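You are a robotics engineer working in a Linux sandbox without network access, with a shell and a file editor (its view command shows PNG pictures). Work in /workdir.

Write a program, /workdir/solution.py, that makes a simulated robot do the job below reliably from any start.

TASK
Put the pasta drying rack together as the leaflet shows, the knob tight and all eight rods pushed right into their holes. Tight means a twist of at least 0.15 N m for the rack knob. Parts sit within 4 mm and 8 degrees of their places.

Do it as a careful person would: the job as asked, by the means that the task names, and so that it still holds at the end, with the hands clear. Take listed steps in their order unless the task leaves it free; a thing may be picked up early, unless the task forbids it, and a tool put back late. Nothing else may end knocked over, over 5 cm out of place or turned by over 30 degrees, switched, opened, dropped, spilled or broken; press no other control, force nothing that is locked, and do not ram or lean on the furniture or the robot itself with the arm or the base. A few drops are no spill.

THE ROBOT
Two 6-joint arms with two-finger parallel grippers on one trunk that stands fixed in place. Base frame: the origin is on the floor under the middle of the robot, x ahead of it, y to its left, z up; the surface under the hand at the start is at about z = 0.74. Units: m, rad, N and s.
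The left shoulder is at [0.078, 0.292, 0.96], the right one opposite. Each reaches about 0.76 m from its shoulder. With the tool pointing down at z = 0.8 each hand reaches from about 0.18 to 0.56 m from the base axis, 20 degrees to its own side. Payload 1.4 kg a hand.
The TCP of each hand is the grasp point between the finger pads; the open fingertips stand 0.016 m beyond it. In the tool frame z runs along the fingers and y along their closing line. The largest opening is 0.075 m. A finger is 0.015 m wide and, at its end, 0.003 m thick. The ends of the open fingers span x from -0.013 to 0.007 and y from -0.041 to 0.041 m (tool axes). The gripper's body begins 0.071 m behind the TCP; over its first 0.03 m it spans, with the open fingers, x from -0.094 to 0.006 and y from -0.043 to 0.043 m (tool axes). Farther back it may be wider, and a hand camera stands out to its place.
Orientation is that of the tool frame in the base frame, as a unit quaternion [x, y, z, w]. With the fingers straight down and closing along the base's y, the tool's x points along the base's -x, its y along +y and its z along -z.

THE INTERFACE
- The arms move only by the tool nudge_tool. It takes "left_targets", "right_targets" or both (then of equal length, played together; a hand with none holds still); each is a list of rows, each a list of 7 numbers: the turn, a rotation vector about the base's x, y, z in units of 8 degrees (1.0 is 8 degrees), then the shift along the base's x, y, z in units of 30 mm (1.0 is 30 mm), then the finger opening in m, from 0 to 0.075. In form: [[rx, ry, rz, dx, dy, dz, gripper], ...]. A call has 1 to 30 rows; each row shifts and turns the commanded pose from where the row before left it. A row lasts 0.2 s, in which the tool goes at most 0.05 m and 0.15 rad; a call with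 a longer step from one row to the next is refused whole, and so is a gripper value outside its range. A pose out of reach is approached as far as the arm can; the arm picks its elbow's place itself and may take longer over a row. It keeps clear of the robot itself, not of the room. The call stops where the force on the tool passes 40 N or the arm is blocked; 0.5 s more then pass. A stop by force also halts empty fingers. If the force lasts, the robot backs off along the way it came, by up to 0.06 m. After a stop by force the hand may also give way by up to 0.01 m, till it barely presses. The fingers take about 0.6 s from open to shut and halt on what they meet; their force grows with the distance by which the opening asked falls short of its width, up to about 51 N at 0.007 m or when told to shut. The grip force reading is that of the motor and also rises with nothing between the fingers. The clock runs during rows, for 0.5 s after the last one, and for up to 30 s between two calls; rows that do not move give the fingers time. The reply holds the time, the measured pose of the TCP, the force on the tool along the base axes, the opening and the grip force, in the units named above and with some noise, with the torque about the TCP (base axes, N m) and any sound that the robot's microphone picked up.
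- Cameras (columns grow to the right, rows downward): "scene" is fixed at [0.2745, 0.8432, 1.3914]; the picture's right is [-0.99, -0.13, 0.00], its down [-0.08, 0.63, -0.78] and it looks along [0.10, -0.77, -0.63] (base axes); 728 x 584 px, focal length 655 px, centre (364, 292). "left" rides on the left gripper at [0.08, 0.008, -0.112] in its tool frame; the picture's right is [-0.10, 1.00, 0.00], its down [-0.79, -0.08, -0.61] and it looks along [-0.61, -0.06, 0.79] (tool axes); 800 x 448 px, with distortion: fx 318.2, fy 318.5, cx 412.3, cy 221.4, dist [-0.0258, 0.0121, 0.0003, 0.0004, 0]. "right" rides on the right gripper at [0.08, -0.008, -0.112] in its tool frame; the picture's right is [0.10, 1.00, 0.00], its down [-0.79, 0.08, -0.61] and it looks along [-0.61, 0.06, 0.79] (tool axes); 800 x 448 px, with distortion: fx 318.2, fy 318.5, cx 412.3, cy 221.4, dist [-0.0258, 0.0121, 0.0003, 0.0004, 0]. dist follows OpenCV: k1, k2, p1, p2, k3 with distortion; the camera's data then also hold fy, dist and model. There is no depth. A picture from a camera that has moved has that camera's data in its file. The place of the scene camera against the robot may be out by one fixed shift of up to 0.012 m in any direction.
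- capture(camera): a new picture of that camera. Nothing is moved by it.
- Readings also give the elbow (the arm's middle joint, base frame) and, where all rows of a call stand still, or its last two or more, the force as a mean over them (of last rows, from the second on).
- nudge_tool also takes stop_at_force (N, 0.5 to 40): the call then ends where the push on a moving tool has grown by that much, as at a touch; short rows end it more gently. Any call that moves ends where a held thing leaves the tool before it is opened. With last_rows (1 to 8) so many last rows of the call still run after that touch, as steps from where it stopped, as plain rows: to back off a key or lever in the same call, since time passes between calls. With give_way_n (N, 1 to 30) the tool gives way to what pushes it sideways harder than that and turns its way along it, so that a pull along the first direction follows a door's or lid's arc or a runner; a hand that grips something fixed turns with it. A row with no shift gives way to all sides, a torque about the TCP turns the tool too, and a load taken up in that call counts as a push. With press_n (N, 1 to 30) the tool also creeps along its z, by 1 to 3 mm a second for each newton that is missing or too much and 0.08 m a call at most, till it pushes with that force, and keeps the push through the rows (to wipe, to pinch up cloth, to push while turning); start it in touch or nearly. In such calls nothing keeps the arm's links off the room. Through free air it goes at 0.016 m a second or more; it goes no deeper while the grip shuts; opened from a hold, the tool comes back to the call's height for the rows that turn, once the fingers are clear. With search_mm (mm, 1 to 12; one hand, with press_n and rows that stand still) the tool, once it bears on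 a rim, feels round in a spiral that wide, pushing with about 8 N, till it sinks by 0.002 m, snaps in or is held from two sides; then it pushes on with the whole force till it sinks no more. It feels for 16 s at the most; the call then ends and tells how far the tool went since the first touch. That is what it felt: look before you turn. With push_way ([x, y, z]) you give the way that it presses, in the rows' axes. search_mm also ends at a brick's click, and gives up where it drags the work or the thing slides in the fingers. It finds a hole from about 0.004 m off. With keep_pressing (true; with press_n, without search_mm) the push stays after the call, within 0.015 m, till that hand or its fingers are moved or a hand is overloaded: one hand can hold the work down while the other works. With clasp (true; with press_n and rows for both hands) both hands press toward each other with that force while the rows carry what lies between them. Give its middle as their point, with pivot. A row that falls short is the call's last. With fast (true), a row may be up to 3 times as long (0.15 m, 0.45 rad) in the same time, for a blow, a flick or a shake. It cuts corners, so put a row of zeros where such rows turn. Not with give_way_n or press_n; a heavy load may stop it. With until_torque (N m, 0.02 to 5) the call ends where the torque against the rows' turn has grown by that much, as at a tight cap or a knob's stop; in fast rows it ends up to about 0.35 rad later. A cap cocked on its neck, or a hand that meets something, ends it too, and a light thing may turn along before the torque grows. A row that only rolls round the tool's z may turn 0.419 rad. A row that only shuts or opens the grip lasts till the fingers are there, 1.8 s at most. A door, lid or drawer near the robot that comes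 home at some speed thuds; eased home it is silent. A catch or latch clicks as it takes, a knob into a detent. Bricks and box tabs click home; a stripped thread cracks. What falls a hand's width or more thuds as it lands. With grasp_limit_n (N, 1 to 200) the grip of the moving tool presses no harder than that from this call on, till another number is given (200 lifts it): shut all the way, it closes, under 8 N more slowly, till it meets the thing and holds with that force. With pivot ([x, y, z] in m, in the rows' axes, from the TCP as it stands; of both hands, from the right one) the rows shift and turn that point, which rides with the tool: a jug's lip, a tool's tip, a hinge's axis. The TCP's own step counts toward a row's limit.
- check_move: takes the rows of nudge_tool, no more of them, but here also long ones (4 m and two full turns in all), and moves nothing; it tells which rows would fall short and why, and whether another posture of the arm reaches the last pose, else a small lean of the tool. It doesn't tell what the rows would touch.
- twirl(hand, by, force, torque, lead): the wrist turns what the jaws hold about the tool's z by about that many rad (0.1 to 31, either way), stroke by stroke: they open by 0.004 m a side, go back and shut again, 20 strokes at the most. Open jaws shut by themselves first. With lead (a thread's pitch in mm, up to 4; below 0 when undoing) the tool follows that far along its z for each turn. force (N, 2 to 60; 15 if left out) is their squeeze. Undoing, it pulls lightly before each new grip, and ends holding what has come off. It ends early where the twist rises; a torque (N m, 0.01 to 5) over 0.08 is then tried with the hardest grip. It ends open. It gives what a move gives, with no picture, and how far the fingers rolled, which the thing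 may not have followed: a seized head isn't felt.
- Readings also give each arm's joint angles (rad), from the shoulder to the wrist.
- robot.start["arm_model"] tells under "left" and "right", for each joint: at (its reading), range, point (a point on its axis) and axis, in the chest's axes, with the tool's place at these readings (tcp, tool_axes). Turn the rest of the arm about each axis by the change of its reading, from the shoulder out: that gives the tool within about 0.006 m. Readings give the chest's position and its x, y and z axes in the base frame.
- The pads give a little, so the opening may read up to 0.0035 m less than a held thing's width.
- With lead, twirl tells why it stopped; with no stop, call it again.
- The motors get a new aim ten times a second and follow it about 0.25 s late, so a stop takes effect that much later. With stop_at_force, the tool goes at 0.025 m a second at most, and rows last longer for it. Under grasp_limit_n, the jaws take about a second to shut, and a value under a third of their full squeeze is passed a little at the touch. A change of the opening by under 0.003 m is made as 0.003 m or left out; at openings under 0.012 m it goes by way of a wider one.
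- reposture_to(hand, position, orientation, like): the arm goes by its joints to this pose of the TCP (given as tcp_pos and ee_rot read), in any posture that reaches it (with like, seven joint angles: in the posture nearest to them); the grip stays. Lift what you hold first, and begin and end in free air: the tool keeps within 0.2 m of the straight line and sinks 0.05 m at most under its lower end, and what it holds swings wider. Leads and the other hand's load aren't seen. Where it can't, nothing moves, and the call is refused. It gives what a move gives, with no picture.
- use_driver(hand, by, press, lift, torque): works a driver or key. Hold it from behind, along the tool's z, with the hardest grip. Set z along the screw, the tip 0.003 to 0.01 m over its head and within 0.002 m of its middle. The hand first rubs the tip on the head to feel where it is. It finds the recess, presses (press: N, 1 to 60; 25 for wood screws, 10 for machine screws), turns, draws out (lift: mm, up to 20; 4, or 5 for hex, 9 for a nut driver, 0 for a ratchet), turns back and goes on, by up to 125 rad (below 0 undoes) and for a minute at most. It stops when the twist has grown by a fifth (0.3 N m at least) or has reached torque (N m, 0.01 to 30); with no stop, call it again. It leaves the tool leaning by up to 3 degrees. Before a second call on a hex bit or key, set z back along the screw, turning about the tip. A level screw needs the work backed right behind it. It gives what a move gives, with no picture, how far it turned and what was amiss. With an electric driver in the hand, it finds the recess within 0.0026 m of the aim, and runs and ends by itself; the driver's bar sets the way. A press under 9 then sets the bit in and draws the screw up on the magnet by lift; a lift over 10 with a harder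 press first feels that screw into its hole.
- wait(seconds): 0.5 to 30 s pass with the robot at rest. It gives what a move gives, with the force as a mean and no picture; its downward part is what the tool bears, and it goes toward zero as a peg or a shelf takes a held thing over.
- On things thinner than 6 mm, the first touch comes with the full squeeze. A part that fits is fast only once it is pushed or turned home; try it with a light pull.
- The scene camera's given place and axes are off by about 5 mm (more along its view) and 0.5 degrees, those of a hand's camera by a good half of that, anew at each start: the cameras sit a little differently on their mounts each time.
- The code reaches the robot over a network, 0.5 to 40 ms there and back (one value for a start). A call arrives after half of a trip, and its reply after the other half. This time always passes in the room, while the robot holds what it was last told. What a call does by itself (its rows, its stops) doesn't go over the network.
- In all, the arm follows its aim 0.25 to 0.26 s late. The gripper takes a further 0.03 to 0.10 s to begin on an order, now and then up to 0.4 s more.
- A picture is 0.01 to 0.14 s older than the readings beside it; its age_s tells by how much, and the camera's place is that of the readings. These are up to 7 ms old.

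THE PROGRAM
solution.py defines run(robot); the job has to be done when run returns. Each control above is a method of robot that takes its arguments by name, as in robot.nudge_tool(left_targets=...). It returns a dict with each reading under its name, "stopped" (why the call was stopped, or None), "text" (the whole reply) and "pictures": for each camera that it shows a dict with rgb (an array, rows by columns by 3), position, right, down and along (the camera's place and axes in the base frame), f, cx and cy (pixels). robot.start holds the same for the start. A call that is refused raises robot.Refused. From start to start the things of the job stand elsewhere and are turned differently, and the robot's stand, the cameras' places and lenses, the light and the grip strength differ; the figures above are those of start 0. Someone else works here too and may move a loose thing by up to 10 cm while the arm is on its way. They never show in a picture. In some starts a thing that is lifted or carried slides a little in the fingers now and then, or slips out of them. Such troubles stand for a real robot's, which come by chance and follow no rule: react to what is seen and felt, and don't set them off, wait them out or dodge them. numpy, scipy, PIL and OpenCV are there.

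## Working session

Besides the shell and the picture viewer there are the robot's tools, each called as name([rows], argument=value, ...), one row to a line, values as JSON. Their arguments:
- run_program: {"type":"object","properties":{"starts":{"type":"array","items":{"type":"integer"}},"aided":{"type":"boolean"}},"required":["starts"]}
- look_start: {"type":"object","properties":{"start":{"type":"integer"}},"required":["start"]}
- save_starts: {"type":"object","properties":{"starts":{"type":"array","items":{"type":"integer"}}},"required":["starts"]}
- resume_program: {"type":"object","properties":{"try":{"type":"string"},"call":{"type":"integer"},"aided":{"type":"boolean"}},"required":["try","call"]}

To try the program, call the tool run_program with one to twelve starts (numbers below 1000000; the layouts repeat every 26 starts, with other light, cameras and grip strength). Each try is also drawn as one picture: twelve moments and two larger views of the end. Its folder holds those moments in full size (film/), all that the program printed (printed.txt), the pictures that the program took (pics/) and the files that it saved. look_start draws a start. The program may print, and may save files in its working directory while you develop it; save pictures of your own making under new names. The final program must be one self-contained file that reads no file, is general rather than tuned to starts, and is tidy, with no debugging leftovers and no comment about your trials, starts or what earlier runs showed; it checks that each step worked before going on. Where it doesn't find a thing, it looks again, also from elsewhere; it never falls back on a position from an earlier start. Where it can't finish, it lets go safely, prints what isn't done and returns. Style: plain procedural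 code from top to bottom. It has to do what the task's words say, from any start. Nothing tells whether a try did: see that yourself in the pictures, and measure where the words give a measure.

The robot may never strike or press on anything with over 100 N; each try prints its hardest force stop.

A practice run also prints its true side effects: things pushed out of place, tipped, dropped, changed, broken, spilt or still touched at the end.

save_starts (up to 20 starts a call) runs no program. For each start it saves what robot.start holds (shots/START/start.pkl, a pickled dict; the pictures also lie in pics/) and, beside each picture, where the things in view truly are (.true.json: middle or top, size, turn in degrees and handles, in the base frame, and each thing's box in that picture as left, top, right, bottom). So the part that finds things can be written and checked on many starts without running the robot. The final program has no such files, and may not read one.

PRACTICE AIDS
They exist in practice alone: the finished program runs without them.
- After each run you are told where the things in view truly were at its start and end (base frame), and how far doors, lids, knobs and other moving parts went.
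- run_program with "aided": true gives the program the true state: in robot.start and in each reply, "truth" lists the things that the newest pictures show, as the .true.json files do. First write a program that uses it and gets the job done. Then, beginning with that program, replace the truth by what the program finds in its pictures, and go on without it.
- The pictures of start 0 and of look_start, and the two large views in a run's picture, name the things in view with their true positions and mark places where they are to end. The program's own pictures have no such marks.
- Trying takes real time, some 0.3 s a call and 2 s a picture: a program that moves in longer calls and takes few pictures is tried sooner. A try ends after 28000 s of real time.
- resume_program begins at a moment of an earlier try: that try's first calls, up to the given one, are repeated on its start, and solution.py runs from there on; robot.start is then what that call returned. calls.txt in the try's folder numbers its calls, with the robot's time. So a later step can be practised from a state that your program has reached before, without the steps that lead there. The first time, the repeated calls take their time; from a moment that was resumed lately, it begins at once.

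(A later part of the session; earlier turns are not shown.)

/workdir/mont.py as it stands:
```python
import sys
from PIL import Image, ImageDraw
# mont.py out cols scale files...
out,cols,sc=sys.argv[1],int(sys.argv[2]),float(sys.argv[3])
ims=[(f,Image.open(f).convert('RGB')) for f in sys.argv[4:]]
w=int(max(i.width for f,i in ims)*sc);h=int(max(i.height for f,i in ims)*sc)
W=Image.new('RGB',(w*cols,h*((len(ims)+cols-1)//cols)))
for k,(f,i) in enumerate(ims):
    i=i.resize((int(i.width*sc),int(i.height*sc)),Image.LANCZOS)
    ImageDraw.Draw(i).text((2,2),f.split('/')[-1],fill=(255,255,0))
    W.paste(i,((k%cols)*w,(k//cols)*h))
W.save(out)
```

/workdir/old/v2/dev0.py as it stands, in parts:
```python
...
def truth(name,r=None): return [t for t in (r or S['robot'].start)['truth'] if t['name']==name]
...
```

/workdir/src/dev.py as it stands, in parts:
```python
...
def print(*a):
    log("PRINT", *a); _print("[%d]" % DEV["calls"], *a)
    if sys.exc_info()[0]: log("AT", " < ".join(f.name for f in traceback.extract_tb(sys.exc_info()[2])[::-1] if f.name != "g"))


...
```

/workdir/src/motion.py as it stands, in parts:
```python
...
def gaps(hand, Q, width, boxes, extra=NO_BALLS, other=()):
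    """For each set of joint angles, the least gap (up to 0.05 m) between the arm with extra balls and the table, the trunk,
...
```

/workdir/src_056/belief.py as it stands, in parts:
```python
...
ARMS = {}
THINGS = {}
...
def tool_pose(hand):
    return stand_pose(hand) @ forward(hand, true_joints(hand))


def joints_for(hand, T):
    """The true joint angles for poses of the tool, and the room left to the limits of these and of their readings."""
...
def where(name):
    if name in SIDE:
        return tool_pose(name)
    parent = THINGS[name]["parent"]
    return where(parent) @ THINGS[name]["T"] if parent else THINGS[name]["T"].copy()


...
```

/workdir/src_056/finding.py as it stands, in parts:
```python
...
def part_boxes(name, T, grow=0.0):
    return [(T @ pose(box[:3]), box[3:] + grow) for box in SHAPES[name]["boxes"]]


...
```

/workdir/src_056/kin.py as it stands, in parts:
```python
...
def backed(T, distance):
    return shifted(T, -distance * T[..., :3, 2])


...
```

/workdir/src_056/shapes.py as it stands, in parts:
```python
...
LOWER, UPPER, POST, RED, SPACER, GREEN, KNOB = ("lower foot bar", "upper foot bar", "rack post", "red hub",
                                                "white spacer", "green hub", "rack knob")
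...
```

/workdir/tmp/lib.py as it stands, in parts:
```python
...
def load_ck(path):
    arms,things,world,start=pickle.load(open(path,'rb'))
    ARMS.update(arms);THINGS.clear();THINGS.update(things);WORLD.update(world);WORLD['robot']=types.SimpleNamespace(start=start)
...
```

```bash
cd /workdir; cat > tmp/g284.py <<'E'
exec(open('/workdir/tmp/lib.py').read())
load_ck('/workdir/runs/058_start284/ck/199_m.pkl')
THINGS.pop(SPACER)
hand='right'
print(ARMS[hand]['width'], tool_pose(hand))
for d in np.arange(0,0.061,0.01):
    T=backed(tool_pose(hand),d); Q=joints_for(hand,T)[0]
    print(round(d,2),[ (n[:5],round(float(gaps(hand,Q,ARMS[hand]['width'],part_boxes(n,where(n))))*1e3,1)) for n in (POST,RED,LOWER,UPPER)])
E
python3 tmp/g284.py; python3 mont.py tmp/m.png 2 0.6 runs/058_start284/ov/{199_right,202_left,203_right,204_scene}.jpg; awk -F'[][ ]' '$2>=440 && $2<=520' runs/058_start283/log.txt | cut -c1-250
```

```text
0.0477 [[-0.597 -0.449  0.665  0.392]
 [-0.308  0.893  0.327  0.086]
 [-0.74  -0.01  -0.672  0.794]
 [ 0.     0.     0.     1.   ]]
0.0 [('rack ', 21.4), ('red h', 10.3), ('lower', 37.1), ('upper', 17.2)]
0.01 [('rack ', 23.5), ('red h', 11.6), ('lower', 42.3), ('upper', 20.3)]
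0.02 [('rack ', 25.9), ('red h', 13.9), ('lower', 47.9), ('upper', 26.4)]
0.03 [('rack ', 28.3), ('red h', 16.4), ('lower', 44.1), ('upper', 33.2)]
0.04 [('rack ', 30.7), ('red h', 17.2), ('lower', 37.4), ('upper', 37.4)]
0.05 [('rack ', 30.8), ('red h', 17.6), ('lower', 30.8), ('upper', 30.8)]
0.06 [('rack ', 24.1), ('red h', 19.4), ('lower', 24.1), ('upper', 24.1)]
[441 652s|1092]   see left r3 0.65/2.7 r4 0.84/1.1 r1 0.87/1.2 | 
[441 652s|1095]   search_in_hand (np.False_, '[-21.5   2.4  16. ] [ -2.1 -68.9  -2.1]')
[441 652s|1095] STEP
[442 652s|1097]   see scene LO 0.96/0.8 UP 0.79/0.8 RE 0.87/0.6 GR 0.75/0.6 KN 0.90/0.6 r2 0.87/0.2 r5 0.87/0.1 r6 0.89/0.1 r7 0.87/0.1 r8 0.79/1.1 | 
[442 652s|1097]   see scene  | 
[442 652s|1097] PICK r7 
[443 657s|1101] TAKE_HOLD right r7 [ -7.5   0.  -25.7] [ 0. 70.  0.]
[445 659s|1105]   see right r7 0.89/0.4 r6 0.85/0.3 r5 0.89/0.3 | 
[448 663s|1109]   grip right 8.5
[450 664s|1112]   see right r7 0.86/1.0 r6 0.85/0.5 r5 0.87/0.5 | 
[450 664s|1112] STEP
[451 664s|1113]   see scene LO 0.97/0.1 UP 0.78/0.1 RE 0.88/0.2 GR 0.76/0.1 KN 0.90/0.2 r1 0.88/0.1 r2 0.87/0.1 r4 0.87/0.1 r5 0.86/0.0 r6 0.84/0.0 r8 0.76/0.3 | 
[451 664s|1113]   see scene  | 
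[451 664s|1113] PUSH_PAIR
[452 669s|1118]   move left miss [ 0.1  2.5 -0.1] F[-2.2, -0.1, -1.1] M-0.01 w8.5 | r3 [ -0.5  -0.8 -27.5]
[453 669s|1120]   see left r3 0.64/0.9 PO 0.83/1.2 r2 0.90/1.3 UP 0.98/1.1 LO 0.98/1.1 | r3 [ -0.2  -1.9 -26.3]
[453 669s|1120]   search_in_hand (np.False_, '[-22.3   2.7  15.6] [ -2.  -68.6  -2.1]')
[454 669s|1122]   see left r3 0.64/0.4 PO 0.83/0.2 LO 0.98/0.1 UP 0.98/0.1 r2 0.89/0.2 | r3 [ -0.1  -2.2 -26. ]
[454 669s|1123]   search_in_hand (np.False_, '[-22.5   2.8  15.4] [ -2.1 -68.5  -2.1]')
[454 669s|1123]   sight_tip r3 0.98 [ -4.9  -1.4 -26.6]
[455 676s|1131]   move right miss [ 0.6 -1.6  2.8] F[0.5, -0.6, -1.7] M-0.03 w8.5 | r3 [ -4.5  -1.1 -25.9] r7 [  2.8   1.1 -26.6]
[456 676s|1132]   see right r7 0.79/0.2 RE 0.65/1.8 PO 0.73/1.4 r8 0.65/2.4 r2 0.83/1.8 UP 0.98/1.5 | r3 [ -4.3  -0.9 -26.7] r7 [  3.2  -0.3 -25.6]
[457 676s|1133]   see right r7 0.81/0.2 RE 0.63/0.2 PO 0.74/0.1 LO 0.99/0.2 UP 0.98/0.2 r8 0.65/0.2 r2 0.86/0.2 | r3 [ -4.3  -0.8 -26.9] r7 [  3.4  -0.4 -25.6]
[457 676s|1134]   sight_tip r7 0.99 [  4.    0.5 -26.2]
[458 678s|1136]   move left miss [0.6 0.  0.2] F[-2.5, 1.6, -0.1] M-0.02 w8.5 right miss [-0.6  0.3 -0.5] F[-1.6, -2.0, -1.1] M0.03 w8.5 | r3 [ 0.5 -0.6 -7. ] r7 [-0.4 -0.8 -6.7]
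[459 678s|1137]   see left r3 0.68/0.3 PO 0.83/0.3 LO 0.97/0.2 UP 0.99/0.2 r8 0.89/1.9 r2 0.86/0.8 | r3 [-0.4 -1.6 -7.6] r7 [-0.5 -1.1 -6.1]
[459 678s|1138]   search_in_hand (np.False_, '[-20.9   2.1  17.5] [ -1.8 -66.2  -1.2]')
[459 678s|1138]   sight_tip r3 0.99 [-0.2 -1.4 -7.4]
[460 678s|1140]   see right r7 0.83/0.3 PO 0.72/0.2 LO 0.99/0.3 UP 0.98/0.2 r8 0.90/1.0 r2 0.57/0.6 | r3 [-0.2 -1.7 -7.6] r7 [-0.8 -1.2 -6.4]
[460 678s|1140]   sight_tip r7 0.99 [-0.5 -0.7 -6.8]
[461 680s|1142]   move left miss [ 0.1 -0.2  0.1] F[0.8, -0.6, 0.3] M-0.02 w8.5 right miss [ 0.2 -0.7 -0.2] F[-2.5, -1.6, -1.2] M0.02 w8.5 | r3 [-0.  -0.3 -4.4] r7 [-0.2  0.1 -5.9]
[462 680s|1143]   see left r3 0.66/0.5 PO 0.84/0.4 LO 0.92/0.5 UP 0.99/0.5 r8 0.91/0.6 r2 0.88/1.5 | r3 [-0.6 -0.8 -4. ] r7 [-0.2 -0.3 -6.1]
[462 680s|1143]   search_in_hand (np.False_, '[-20.7   2.1  17.9] [ -1.9 -66.   -1.2]')
[462 680s|1143]   sight_tip r3 0.99 [-0.5 -0.2 -3.8]
[463 680s|1145]   see right r7 0.83/0.1 PO 0.78/0.2 LO 0.99/0.3 UP 0.99/0.3 r8 0.89/0.9 r2 0.59/0.6 | r3 [-0.5 -0.6 -4. ] r7 [-0.4 -0.2 -6.2]
[463 680s|1145]   sight_tip r7 0.99 [-0.2  0.1 -6.7]
[464 682s|1147]   move left miss [-1.  -0.6 -1.4] F[-1.7, 1.0, -1.0] M-0.01 w8.5 right miss [ 0.9 -0.4  0.1] F[-1.8, 0.3, -0.2] M-0.05 w8.5 | r3 [-1.6  1.4 -3.7] r7 [ 0.4  1.1 -5.4]
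[465 683s|1148]   move left miss [-0.4 -0.5 -0.5] F[-3.4, 1.8, -1.2] M0.01 w8.5 right miss [ 0.5  0.2 -0.1] F[-1.0, -1.6, -1.0] M0.01 w8.5 | r3 [-0.2  0.3 -4.1] r7 [-0.   0.5 -4.3]
[466 684s|1151]   move left miss [ 2.5 -0.9  1.3] F[-1.7, 1.8, -0.1] M-0.04 w8.5 right miss [0.8 0.2 0.3] F[-0.6, -0.5, -0.3] M-0.01 w8.5 | r3 [ 1.6 -2.7  5. ] r7 [0.4 0.8 4.2]
[467 685s|1152]   move left miss [ 0.4 -0.2  0.1] F[0.5, 0.7, 1.4] M-0.03 w8.5 right miss [0.5 0.3 0.1] F[-3.0, -1.5, 0.4] M0.01 w8.5 | r3 [ 0.7 -0.2 10.2] r7 [-0.   0.4 10.3]
[468 686s|1155]   move left miss [-0.5 -4.6  0.7] F[-1.4, 1.5, -0.7] M-0.03 w8.5 right miss [0.1 4.7 0.2] F[1.4, 0.5, 0.4] M0.03 w8.5 | r3 [ 1.8  1.1 15.9] r7 [ 0.9 -0.5 16.1]
[469 688s|1157]   move left miss [0.1 0.4 1.9] F[-4.5, 6.4, 0.0] M-0.12 w8.5 right miss [0.9 1.1 0.4] F[-2.4, -4.6, -0.7] M0.03 w8.5 | r3 [ 1.9 -0.1 16.5] r7 [ 0.6  1.1 18.2]
[470 689s|1159]   move left miss [-0.   1.   1.4] F[-1.4, 7.6, 0.7] M-0.11 w8.5 right miss [ 0.9 -0.9  0.1] F[0.1, -6.9, 1.1] M0.02 w8.5 | r3 [ 1.3 -0.3 16.4] r7 [ 0.3  1.6 18.3]
[471 690s|1161]   move left miss [-0.   1.2  0.8] F[-2.3, 9.7, 0.9] M-0.04 w8.5 right miss [ 1.2 -1.   0.1] F[-0.5, -8.3, 0.5] M0.00 w8.5 | r3 [ 0.5 -0.1 16.2] r7 [ 0.1  1.8 18.2]
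[472 691s|1163]   move left miss [ 0.3  1.1 -0.1] F[-1.7, 10.3, 1.8] M0.01 w8.5 right miss [ 1.3 -0.7  0.2] F[3.9, -8.1, 2.5] M0.02 w8.5 | r3 [-0.5 -0.7 16.1] r7 [ 0.3  2.4 18.6]
[473 692s|1165]   move left miss [0.3 0.  0.1] F[1.4, 2.3, 0.7] M0.05 w8.5 right miss [ 0.8 -0.9  0.3] F[0.1, -2.2, -0.3] M-0.05 w8.5 | r3 [ 0.1  0.2 17.1] r7 [ 0.4  1.3 18.7]
[474 693s|1166] TEXT nudge_tool heard: thud
[476 695s|1169]   see left r3 0.24/1.4 RE 0.81/1.3 GR 0.88/0.7 PO 0.82/0.8 SP 0.77/0.7 r8 0.83/1.4 r2 0.95/1.2 | 
[477 695s|1170]   see right r7 0.77/1.3 RE 0.66/1.8 GR 0.85/1.4 PO 0.81/1.6 SP 0.84/1.4 r8 0.89/2.2 r2 0.83/1.6 | 
[478 695s|1171]   see scene RE 0.85/0.5 GR 0.79/0.6 KN 0.88/0.6 r8 0.81/0.4 r7 0.84/0.4 | 
[481 702s|1177]   see left r3 0.11/1.4 RE 0.86/1.4 GR 0.87/1.2 PO 0.84/1.2 r8 0.75/1.2 KN 0.95/1.5 SP 0.71/1.2 | 
[484 710s|1183]   see right r3 0.44/1.4 RE 0.94/1.1 GR 0.71/0.6 PO 0.84/1.0 r8 0.75/0.4 SP 0.76/0.7 r7 0.82/1.8 | 
[487 720s|1190]   see left r3 0.32/0.7 RE 0.98/0.5 GR 0.60/0.3 PO 0.79/0.6 r8 0.45/0.4 SP 0.72/0.4 KN 0.77/0.3 | 
[490 730s|1198]   see right r3 0.31/1.2 RE 0.97/1.3 GR 0.71/1.1 PO 0.82/1.5 r8 0.78/1.3 SP 0.76/1.2 r7 0.94/1.1 | 
[490 730s|1198] FORGET r3
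[490 730s|1198] PRINT Setback: a rod is not in its hole
[490 730s|1198] AT check_rods < push_pair < work_on_rods < next_step < next_step < work
[490 730s|1198] GET_CLEAR
[491 730s|1199]   see left LO 0.74/1.3 UP 0.93/1.2 r1 0.82/1.6 r4 0.81/1.5 | 
[491 730s|1199]   see left  | 
[492 730s|1208]   see right PO 0.82/0.9 RE 0.98/0.9 SP 0.77/1.0 GR 0.64/1.0 r7 0.94/1.5 r8 0.78/1.4 | 
[492 730s|1208]   see right  | 
[492 730s|1219] STEP
[493 730s|1223]   see scene LO 0.94/0.4 UP 0.89/0.4 RE 0.90/0.4 GR 0.78/0.4 KN 0.91/0.4 r1 0.88/0.0 r2 0.85/0.4 r4 0.88/0.1 r5 0.85/0.1 r6 0.89/0.1 r7 0.91/0.5 r8 0.80/0.4 | 
[493 730s|1223]   see scene  | 
[496 749s|1236]   see left LO 0.74/1.9 UP 0.75/1.9 PO 0.78/1.6 RE 0.89/1.5 SP 0.84/1.5 GR 0.93/1.5 KN 0.87/1.4 r1 0.88/1.3 r4 0.87/1.2 r5 0.90/2.9 r6 0.90/2.9 r7 0.92/1.8 r8 0.57/1.5 | 
[496 749s|1236]   see left  | 
[497 749s|1244]   see scene LO 0.94/0.1 UP 0.90/0.1 RE 0.86/0.1 GR 0.78/0.1 KN 0.91/0.1 r2 0.86/0.1 r5 0.89/0.0 r6 0.89/0.0 r7 0.91/0.1 r8 0.79/0.1 | 
[497 749s|1244]   see scene  | 
[500 761s|1254]   see right LO 0.75/1.7 UP 0.71/1.7 PO 0.81/1.5 RE 0.92/1.4 SP 0.84/1.4 GR 0.92/1.4 KN 0.97/1.2 r1 0.93/2.7 r4 0.86/2.7 r5 0.78/0.6 r6 0.80/0.4 r7 0.75/1.0 r8 0.75/1.5 | 
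[500 761s|1254]   see right  | 
[501 761s|1262]   see scene LO 0.93/0.1 UP 0.91/0.1 RE 0.87/0.0 GR 0.79/0.1 KN 0.91/0.1 r1 0.87/0.0 r2 0.85/0.1 r4 0.87/0.0 r7 0.91/0.1 r8 0.79/0.0 | 
[501 761s|1262]   see scene  | 
[504 772s|1272]   see left LO 0.84/0.4 UP 0.98/0.4 PO 0.71/0.3 r1 0.89/0.4 r8 0.75/0.3 | 
[504 772s|1272]   see left  | 
[505 772s|1278]   see scene LO 0.94/0.0 UP 0.91/0.0 RE 0.90/0.0 GR 0.77/0.0 KN 0.91/0.0 r2 0.86/0.1 r5 0.88/0.0 r6 0.89/0.0 r7 0.91/0.0 r8 0.80/0.0 | 
[505 772s|1278]   see scene  | 
[508 783s|1317]   see right LO 0.98/0.6 UP 0.97/0.6 PO 0.75/0.5 r2 0.84/0.8 r4 0.92/0.7 r7 0.78/0.4 r8 0.78/0.3 | 
[508 783s|1317]   see right  | 
[509 783s|1324]   see scene LO 0.93/0.0 UP 0.91/0.0 RE 0.84/0.0 GR 0.77/0.0 KN 0.92/0.0 r1 0.88/0.0 r2 0.84/0.1 r4 0.84/0.0 r7 0.91/0.0 r8 0.81/0.0 | 
[509 783s|1324]   see scene  | 
[512 794s|1337]   see left LO 0.75/2.0 UP 0.95/2.0 r1 0.86/1.3 r4 0.90/0.9 | 
[512 794s|1337]   see left  | 
[513 794s|1346]   see scene LO 0.94/0.0 UP 0.90/0.0 RE 0.88/0.0 GR 0.78/0.0 KN 0.92/0.0 r1 0.83/0.0 r2 0.86/0.1 r4 0.84/0.0 r5 0.89/0.0 r6 0.90/0.0 r7 0.91/0.0 r8 0.78/0.0 | 
[513 794s|1346]   see scene  | 
[516 803s|1354]   see right LO 0.98/0.6 UP 0.97/0.6 PO 0.75/0.5 r5 0.81/0.5 r6 0.85/0.5 r7 0.87/0.4 | 
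[516 803s|1354]   see right  | 
[517 803s|1363]   see scene LO 0.94/0.0 UP 0.91/0.0 RE 0.83/0.0 GR 0.77/0.0 KN 0.92/0.0 r1 0.89/0.0 r2 0.86/0.1 r4 0.87/0.0 r6 0.81/0.0 r7 0.91/0.0 r8 0.76/0.0 | 
[517 803s|1363]   see scene  | 
[520 814s|1372]   see left LO 0.93/0.5 UP 0.95/0.5 PO 0.77/0.3 RE 0.80/0.3 SP 0.70/0.3 GR 0.91/0.3 KN 0.87/0.3 r2 0.78/0.4 r6 0.85/0.6 r7 0.83/0.4 r8 0.66/0.3 | 
[520 814s|1372]   see left  | 
```

View /workdir/tmp/m.png

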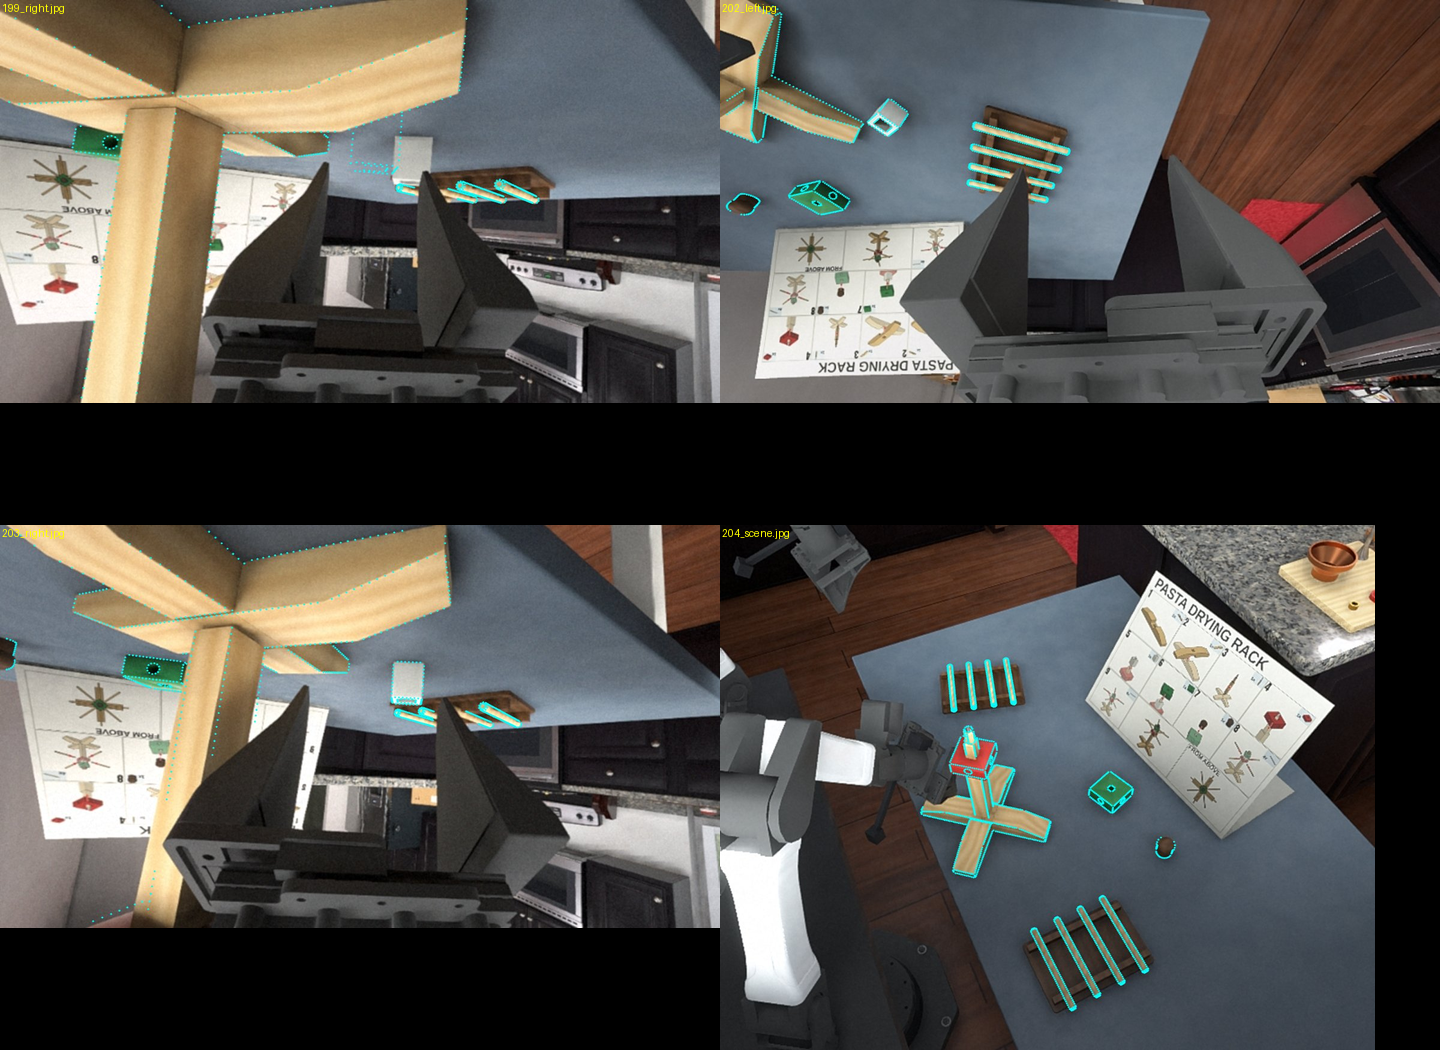

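```bash
cd /workdir; sed -i "s/ARMS\[hand\]\['width'\],part/0.0677,part/" tmp/g284.py; python3 tmp/g284.py; cat src/kin.py
```

```text
0.0477 [[-0.597 -0.449  0.665  0.392]
 [-0.308  0.893  0.327  0.086]
 [-0.74  -0.01  -0.672  0.794]
 [ 0.     0.     0.     1.   ]]
0.0 [('rack ', 11.6), ('red h', 10.3), ('lower', 28.7), ('upper', 15.6)]
0.01 [('rack ', 14.0), ('red h', 11.6), ('lower', 34.4), ('upper', 19.9)]
0.02 [('rack ', 16.4), ('red h', 13.9), ('lower', 40.5), ('upper', 26.5)]
0.03 [('rack ', 18.8), ('red h', 11.4), ('lower', 44.1), ('upper', 33.3)]
0.04 [('rack ', 21.3), ('red h', 8.8), ('lower', 37.4), ('upper', 37.4)]
0.05 [('rack ', 24.4), ('red h', 8.3), ('lower', 30.8), ('upper', 30.8)]
0.06 [('rack ', 24.1), ('red h', 9.9), ('lower', 24.1), ('upper', 24.1)]
# ---------------------------------------------------------------- geometry

UP = np.array([0.0, 0.0, 1.0])
SIDE = {"left": 1.0, "right": -1.0}
OTHER = {"left": "right", "right": "left"}


def unit(v):
    v = np.asarray(v, float)
    return v / max(np.linalg.norm(v), 1e-12)


def cross(a, b):
    return a[..., [1, 2, 0]] * b[..., [2, 0, 1]] - a[..., [2, 0, 1]] * b[..., [1, 2, 0]]


def turn(vec):
    return cv2.Rodrigues(np.asarray(vec, float))[0]


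def turn_vector(R):
    return Rotation.from_matrix(R[:3, :3]).as_rotvec()


def about(axis, angle):
    """A turn about the x, y or z axis. Like the poses and the arms' kinematics, it also takes whole arrays."""
    R = np.zeros(np.shape(angle) + (3, 3))
    i, j = (axis + 1) % 3, (axis + 2) % 3
    R[..., axis, axis] = 1
    R[..., i, i] = R[..., j, j] = np.cos(angle)
    R[..., j, i] = np.sin(angle)
    R[..., i, j] = -R[..., j, i]
    return R


def rx(angle):
    return about(0, angle)


def ry(angle):
    return about(1, angle)


def rz(angle):
    return about(2, angle)


def pose(p=(0, 0, 0), R=np.eye(3)):
    T = np.zeros(max(np.shape(p)[:-1], R.shape[:-2], key=len) + (4, 4))
    T[..., :3, :3], T[..., :3, 3], T[..., 3, 3] = R, p, 1
    return T


def inv(T):
    return pose(-T[:3, :3].T @ T[:3, 3], T[:3, :3].T)


def apply(T, points):
    return np.asarray(points, float) @ T[:3, :3].T + T[:3, 3]


def shifted(T, d):
    return pose(T[..., :3, 3] + d, T[..., :3, :3])


def backed(T, distance):
    return shifted(T, -distance * T[..., :3, 2])


def swung(T, centre, angle):
    """A pose turned about the upright line through a centre."""
    return pose(centre, rz(angle)) @ pose(-centre) @ T


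def displaced(T, step):
    """A pose shifted and turned about its own origin, along the base's axes."""
    return pose(T[:3, 3] + step[:3], turn(step[3:]) @ T[:3, :3])


def step_between(A, B):
    return np.concatenate([B[:3, 3] - A[:3, 3], turn_vector(B[:3, :3] @ A[:3, :3].T)])


def wrap(a, period=2 * np.pi):
    return (a + period / 2) % period - period / 2


def tool_axes(heading, lean, roll=0.0):
    """Fingers leaning from straight down towards the heading, closing level."""
    return rz(heading) @ ry(-lean) @ np.diag([-1.0, 1.0, -1.0]) @ rz(roll)


# ---------------------------------------------------------------- the arms

LOW = np.array([-2.583, -1.535, 0.035, -1.535, 0.035, -2.059])
HIGH = np.array([3.019, 2.059, 3.054, 1.535, 3.106, 2.059])
UPPER_ARM, FOREARM, WRIST, HAND, HAND_OFFSET = 0.264, np.array([0.245, 0.06]), 0.074, 0.1663, 0.044
STRAIGHT = np.arctan2(FOREARM[1], FOREARM[0])
FLANGE = np.array([[0.0, 0, 1], [0, 1, 0], [-1, 0, 0]])


def arm_base(hand):
    return np.array([0.06, 0.3 * SIDE[hand], 0.96])


def bearing(hand, point):
    return np.arctan2(point[1] - arm_base(hand)[1], point[0] - arm_base(hand)[0])


def chain(hand, q):
    """Points and axes of the six joints, and the tool's pose."""
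    s, q = SIDE[hand], np.asarray(q)
    R = rz(-s * q[..., 0])
    points, axes = [arm_base(hand) + 0 * R[..., 0]], [-s * R[..., 2]]
    points.append(points[0] + 0.02 * R[..., 0])
    axes += [R[..., 1]] * 3
    R = R @ ry(q[..., 1])
    points.append(points[1] + UPPER_ARM * R[..., 2])
    R = R @ ry(q[..., 2] - np.pi / 2)
    points.append(points[2] + FOREARM[0] * R[..., 0] + FOREARM[1] * R[..., 2])
    R = R @ ry(q[..., 3])
    points.append(points[3] + WRIST * R[..., 0])
    axes.append(s * R[..., 2])
    R = R @ rz(s * (q[..., 4] - np.pi / 2))
    points.append(points[4])
    axes.append(-s * R[..., 0])
    R = R @ rx(-s * q[..., 5]) @ FLANGE
    return np.stack(points, -2), np.stack(axes, -2), pose(points[4] + HAND * R[..., 2] + HAND_OFFSET * R[..., 0], R)


def forward(hand, q):
    return chain(hand, q)[2]


def jacobian(hand, q, point=(0, 0, 0)):
    """How a point that rides with the tool, and the tool's turn, follow the joints."""
    points, axes, T = chain(hand, q)
    return np.vstack([cross(axes, apply(T, point) - points).T, axes.T])


def limit_room(q):
    return np.minimum(q - LOW, HIGH - q).min(-1)


def solve_arm(hand, T):
    """Joint angles for a tool pose and the room (rad) left to the nearest limit; below 0: out of reach."""
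    s = SIDE[hand]
    w = T[..., :3, 3] - HAND * T[..., :3, 2] - HAND_OFFSET * T[..., :3, 0] - arm_base(hand)
    swing = np.arctan2(w[..., 1], w[..., 0])
    M = rz(-swing) @ T[..., :3, :3] @ FLANGE.T
    pitch = np.arctan2(-M[..., 2, 0], M[..., 0, 0])
    yaw = np.arcsin(np.clip(M[..., 1, 0], -1, 1))
    roll = np.arctan2(-M[..., 1, 2], M[..., 1, 1])
    r = np.hypot(w[..., 0], w[..., 1]) - 0.02 - WRIST * np.cos(pitch)
    z = w[..., 2] + WRIST * np.sin(pitch)
    fore = np.linalg.norm(FOREARM)
    c = (r * r + z * z - UPPER_ARM ** 2 - fore ** 2) / (2 * UPPER_ARM * fore)
    bend = np.arccos(np.clip(c, -1, 1))
    shoulder = np.arctan2(r, z) - np.arctan2(fore * np.sin(bend), UPPER_ARM + fore * np.cos(bend))
    elbow = bend + STRAIGHT
    q = np.stack([-s * swing, shoulder, elbow, wrap(pitch - shoulder - elbow + np.pi / 2), np.pi / 2 + s * yaw, -s * roll], -1)
    return q, np.minimum(limit_room(q), 3 * (1 - c))
```

```bash
cd /workdir; python3 - <<'E'
import json
for l in open('runs/058_start283/truth.jsonl'):
    c,t=json.loads(l)
    if 430<=c<=480:
        print(c,[([round(v*1000,1) for v in x['centre']],x.get('yaw'),[round(v*1000) for v in x['size']]) for x in t if x['name']=='drying rod' and x['centre'][1]>0.02 and (x['centre'][2]>0.77 or x['centre'][1]<0.2)],[([round(v*1000,1) for v in x['centre']],x.get('yaw')) for x in t if x['name']=='red hub'])
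E
awk -F'[][ ]' '$2>=425 && $2<=441' runs/058_start283/log.txt | cut -c1-250; python3 mont.py tmp/m.png 2 0.6 runs/058_start283/ov/{436_left,441_left,453_left,459_left,462_left,476_left}.jpg
```

```text
432 [] [([411.0, -10.0, 930.0], 90.0)]
433 [] [([411.0, -10.0, 930.0], 90.0)]
436 [] [([411.0, -10.0, 930.0], 90.0)]
441 [([358.0, 308.0, 781.0], -88.0, [140, 10, 10])] [([411.0, -10.0, 930.0], 90.0)]
442 [([358.0, 308.0, 781.0], -88.0, [140, 10, 10])] [([411.0, -10.0, 930.0], 90.0)]
445 [([323.0, 424.0, 978.0], -168.0, [140, 10, 10])] [([411.0, -10.0, 930.0], 90.0)]
450 [([323.0, 424.0, 978.0], -168.0, [140, 10, 10])] [([411.0, -10.0, 930.0], 90.0)]
451 [([323.0, 424.0, 978.0], -168.0, [140, 10, 10])] [([411.0, -10.0, 930.0], 90.0)]
453 [([411.0, 118.0, 916.0], 90.0, [140, 10, 10])] [([411.0, -10.0, 930.0], 90.0)]
454 [([411.0, 118.0, 916.0], 90.0, [140, 10, 10])] [([411.0, -10.0, 930.0], 90.0)]
456 [([411.0, 117.0, 916.0], 90.0, [140, 10, 10])] [([411.0, -10.0, 930.0], 90.0)]
457 [([411.0, 117.0, 916.0], 90.0, [140, 10, 10])] [([411.0, -10.0, 930.0], 90.0)]
459 [([411.0, 97.0, 918.0], 90.0, [140, 10, 10])] [([411.0, -10.0, 930.0], 90.0)]
460 [([411.0, 97.0, 918.0], 90.0, [140, 10, 10])] [([411.0, -10.0, 930.0], 90.0)]
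462 [([409.0, 93.0, 918.0], 90.0, [140, 10, 10])] [([411.0, -10.0, 930.0], 90.0)]
463 [([409.0, 92.0, 918.0], 90.0, [140, 10, 10])] [([411.0, -10.0, 930.0], 90.0)]
476 [([420.0, 85.0, 765.0], 88.0, [140, 10, 10])] [([411.0, -10.0, 930.0], 91.0)]
477 [([420.0, 85.0, 765.0], 88.0, [140, 10, 10])] [([411.0, -10.0, 930.0], 91.0)]
478 [([420.0, 85.0, 765.0], 88.0, [140, 10, 10])] [([411.0, -10.0, 930.0], 91.0)]
[425 627s|1062]   see right KN 0.97/2.1 GR 0.90/0.6 SP 0.84/0.6 RE 0.95/0.6 r4 0.86/0.6 | 
[428 631s|1065]   grip right 30.0
[429 636s|1076]   move right miss [-0.3  2.9 -1.5] F[1.4, 0.0, -2.0] M0.09 w30.0 | 
[430 637s|1077]   grip right 51.1
[432 639s|1079]   see right GR 0.93/3.6 RE 0.96/3.5 KN 0.98/3.6 SP 0.84/3.5 | 
[432 639s|1079] STEP
[433 639s|1080]   see scene LO 0.89/0.5 UP 0.65/0.5 r1 0.89/0.1 r2 0.88/0.8 r3 0.84/0.1 r4 0.89/0.1 r5 0.88/0.0 r6 0.89/0.0 r7 0.87/0.0 | 
[433 639s|1080]   see scene  | 
[433 639s|1081] PICK r3 
[434 644s|1084] TAKE_HOLD left r3 [ -7.5   0.  -25.7] [ 0. 70.  0.]
[436 647s|1086]   see left r3 0.87/0.3 r4 0.83/0.3 r1 0.85/0.4 | 
[439 651s|1089]   grip left 8.5
[441 652s|1092]   see left r3 0.65/2.7 r4 0.84/1.1 r1 0.87/1.2 | 
[441 652s|1095]   search_in_hand (np.False_, '[-21.5   2.4  16. ] [ -2.1 -68.9  -2.1]')
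[441 652s|1095] STEP
```

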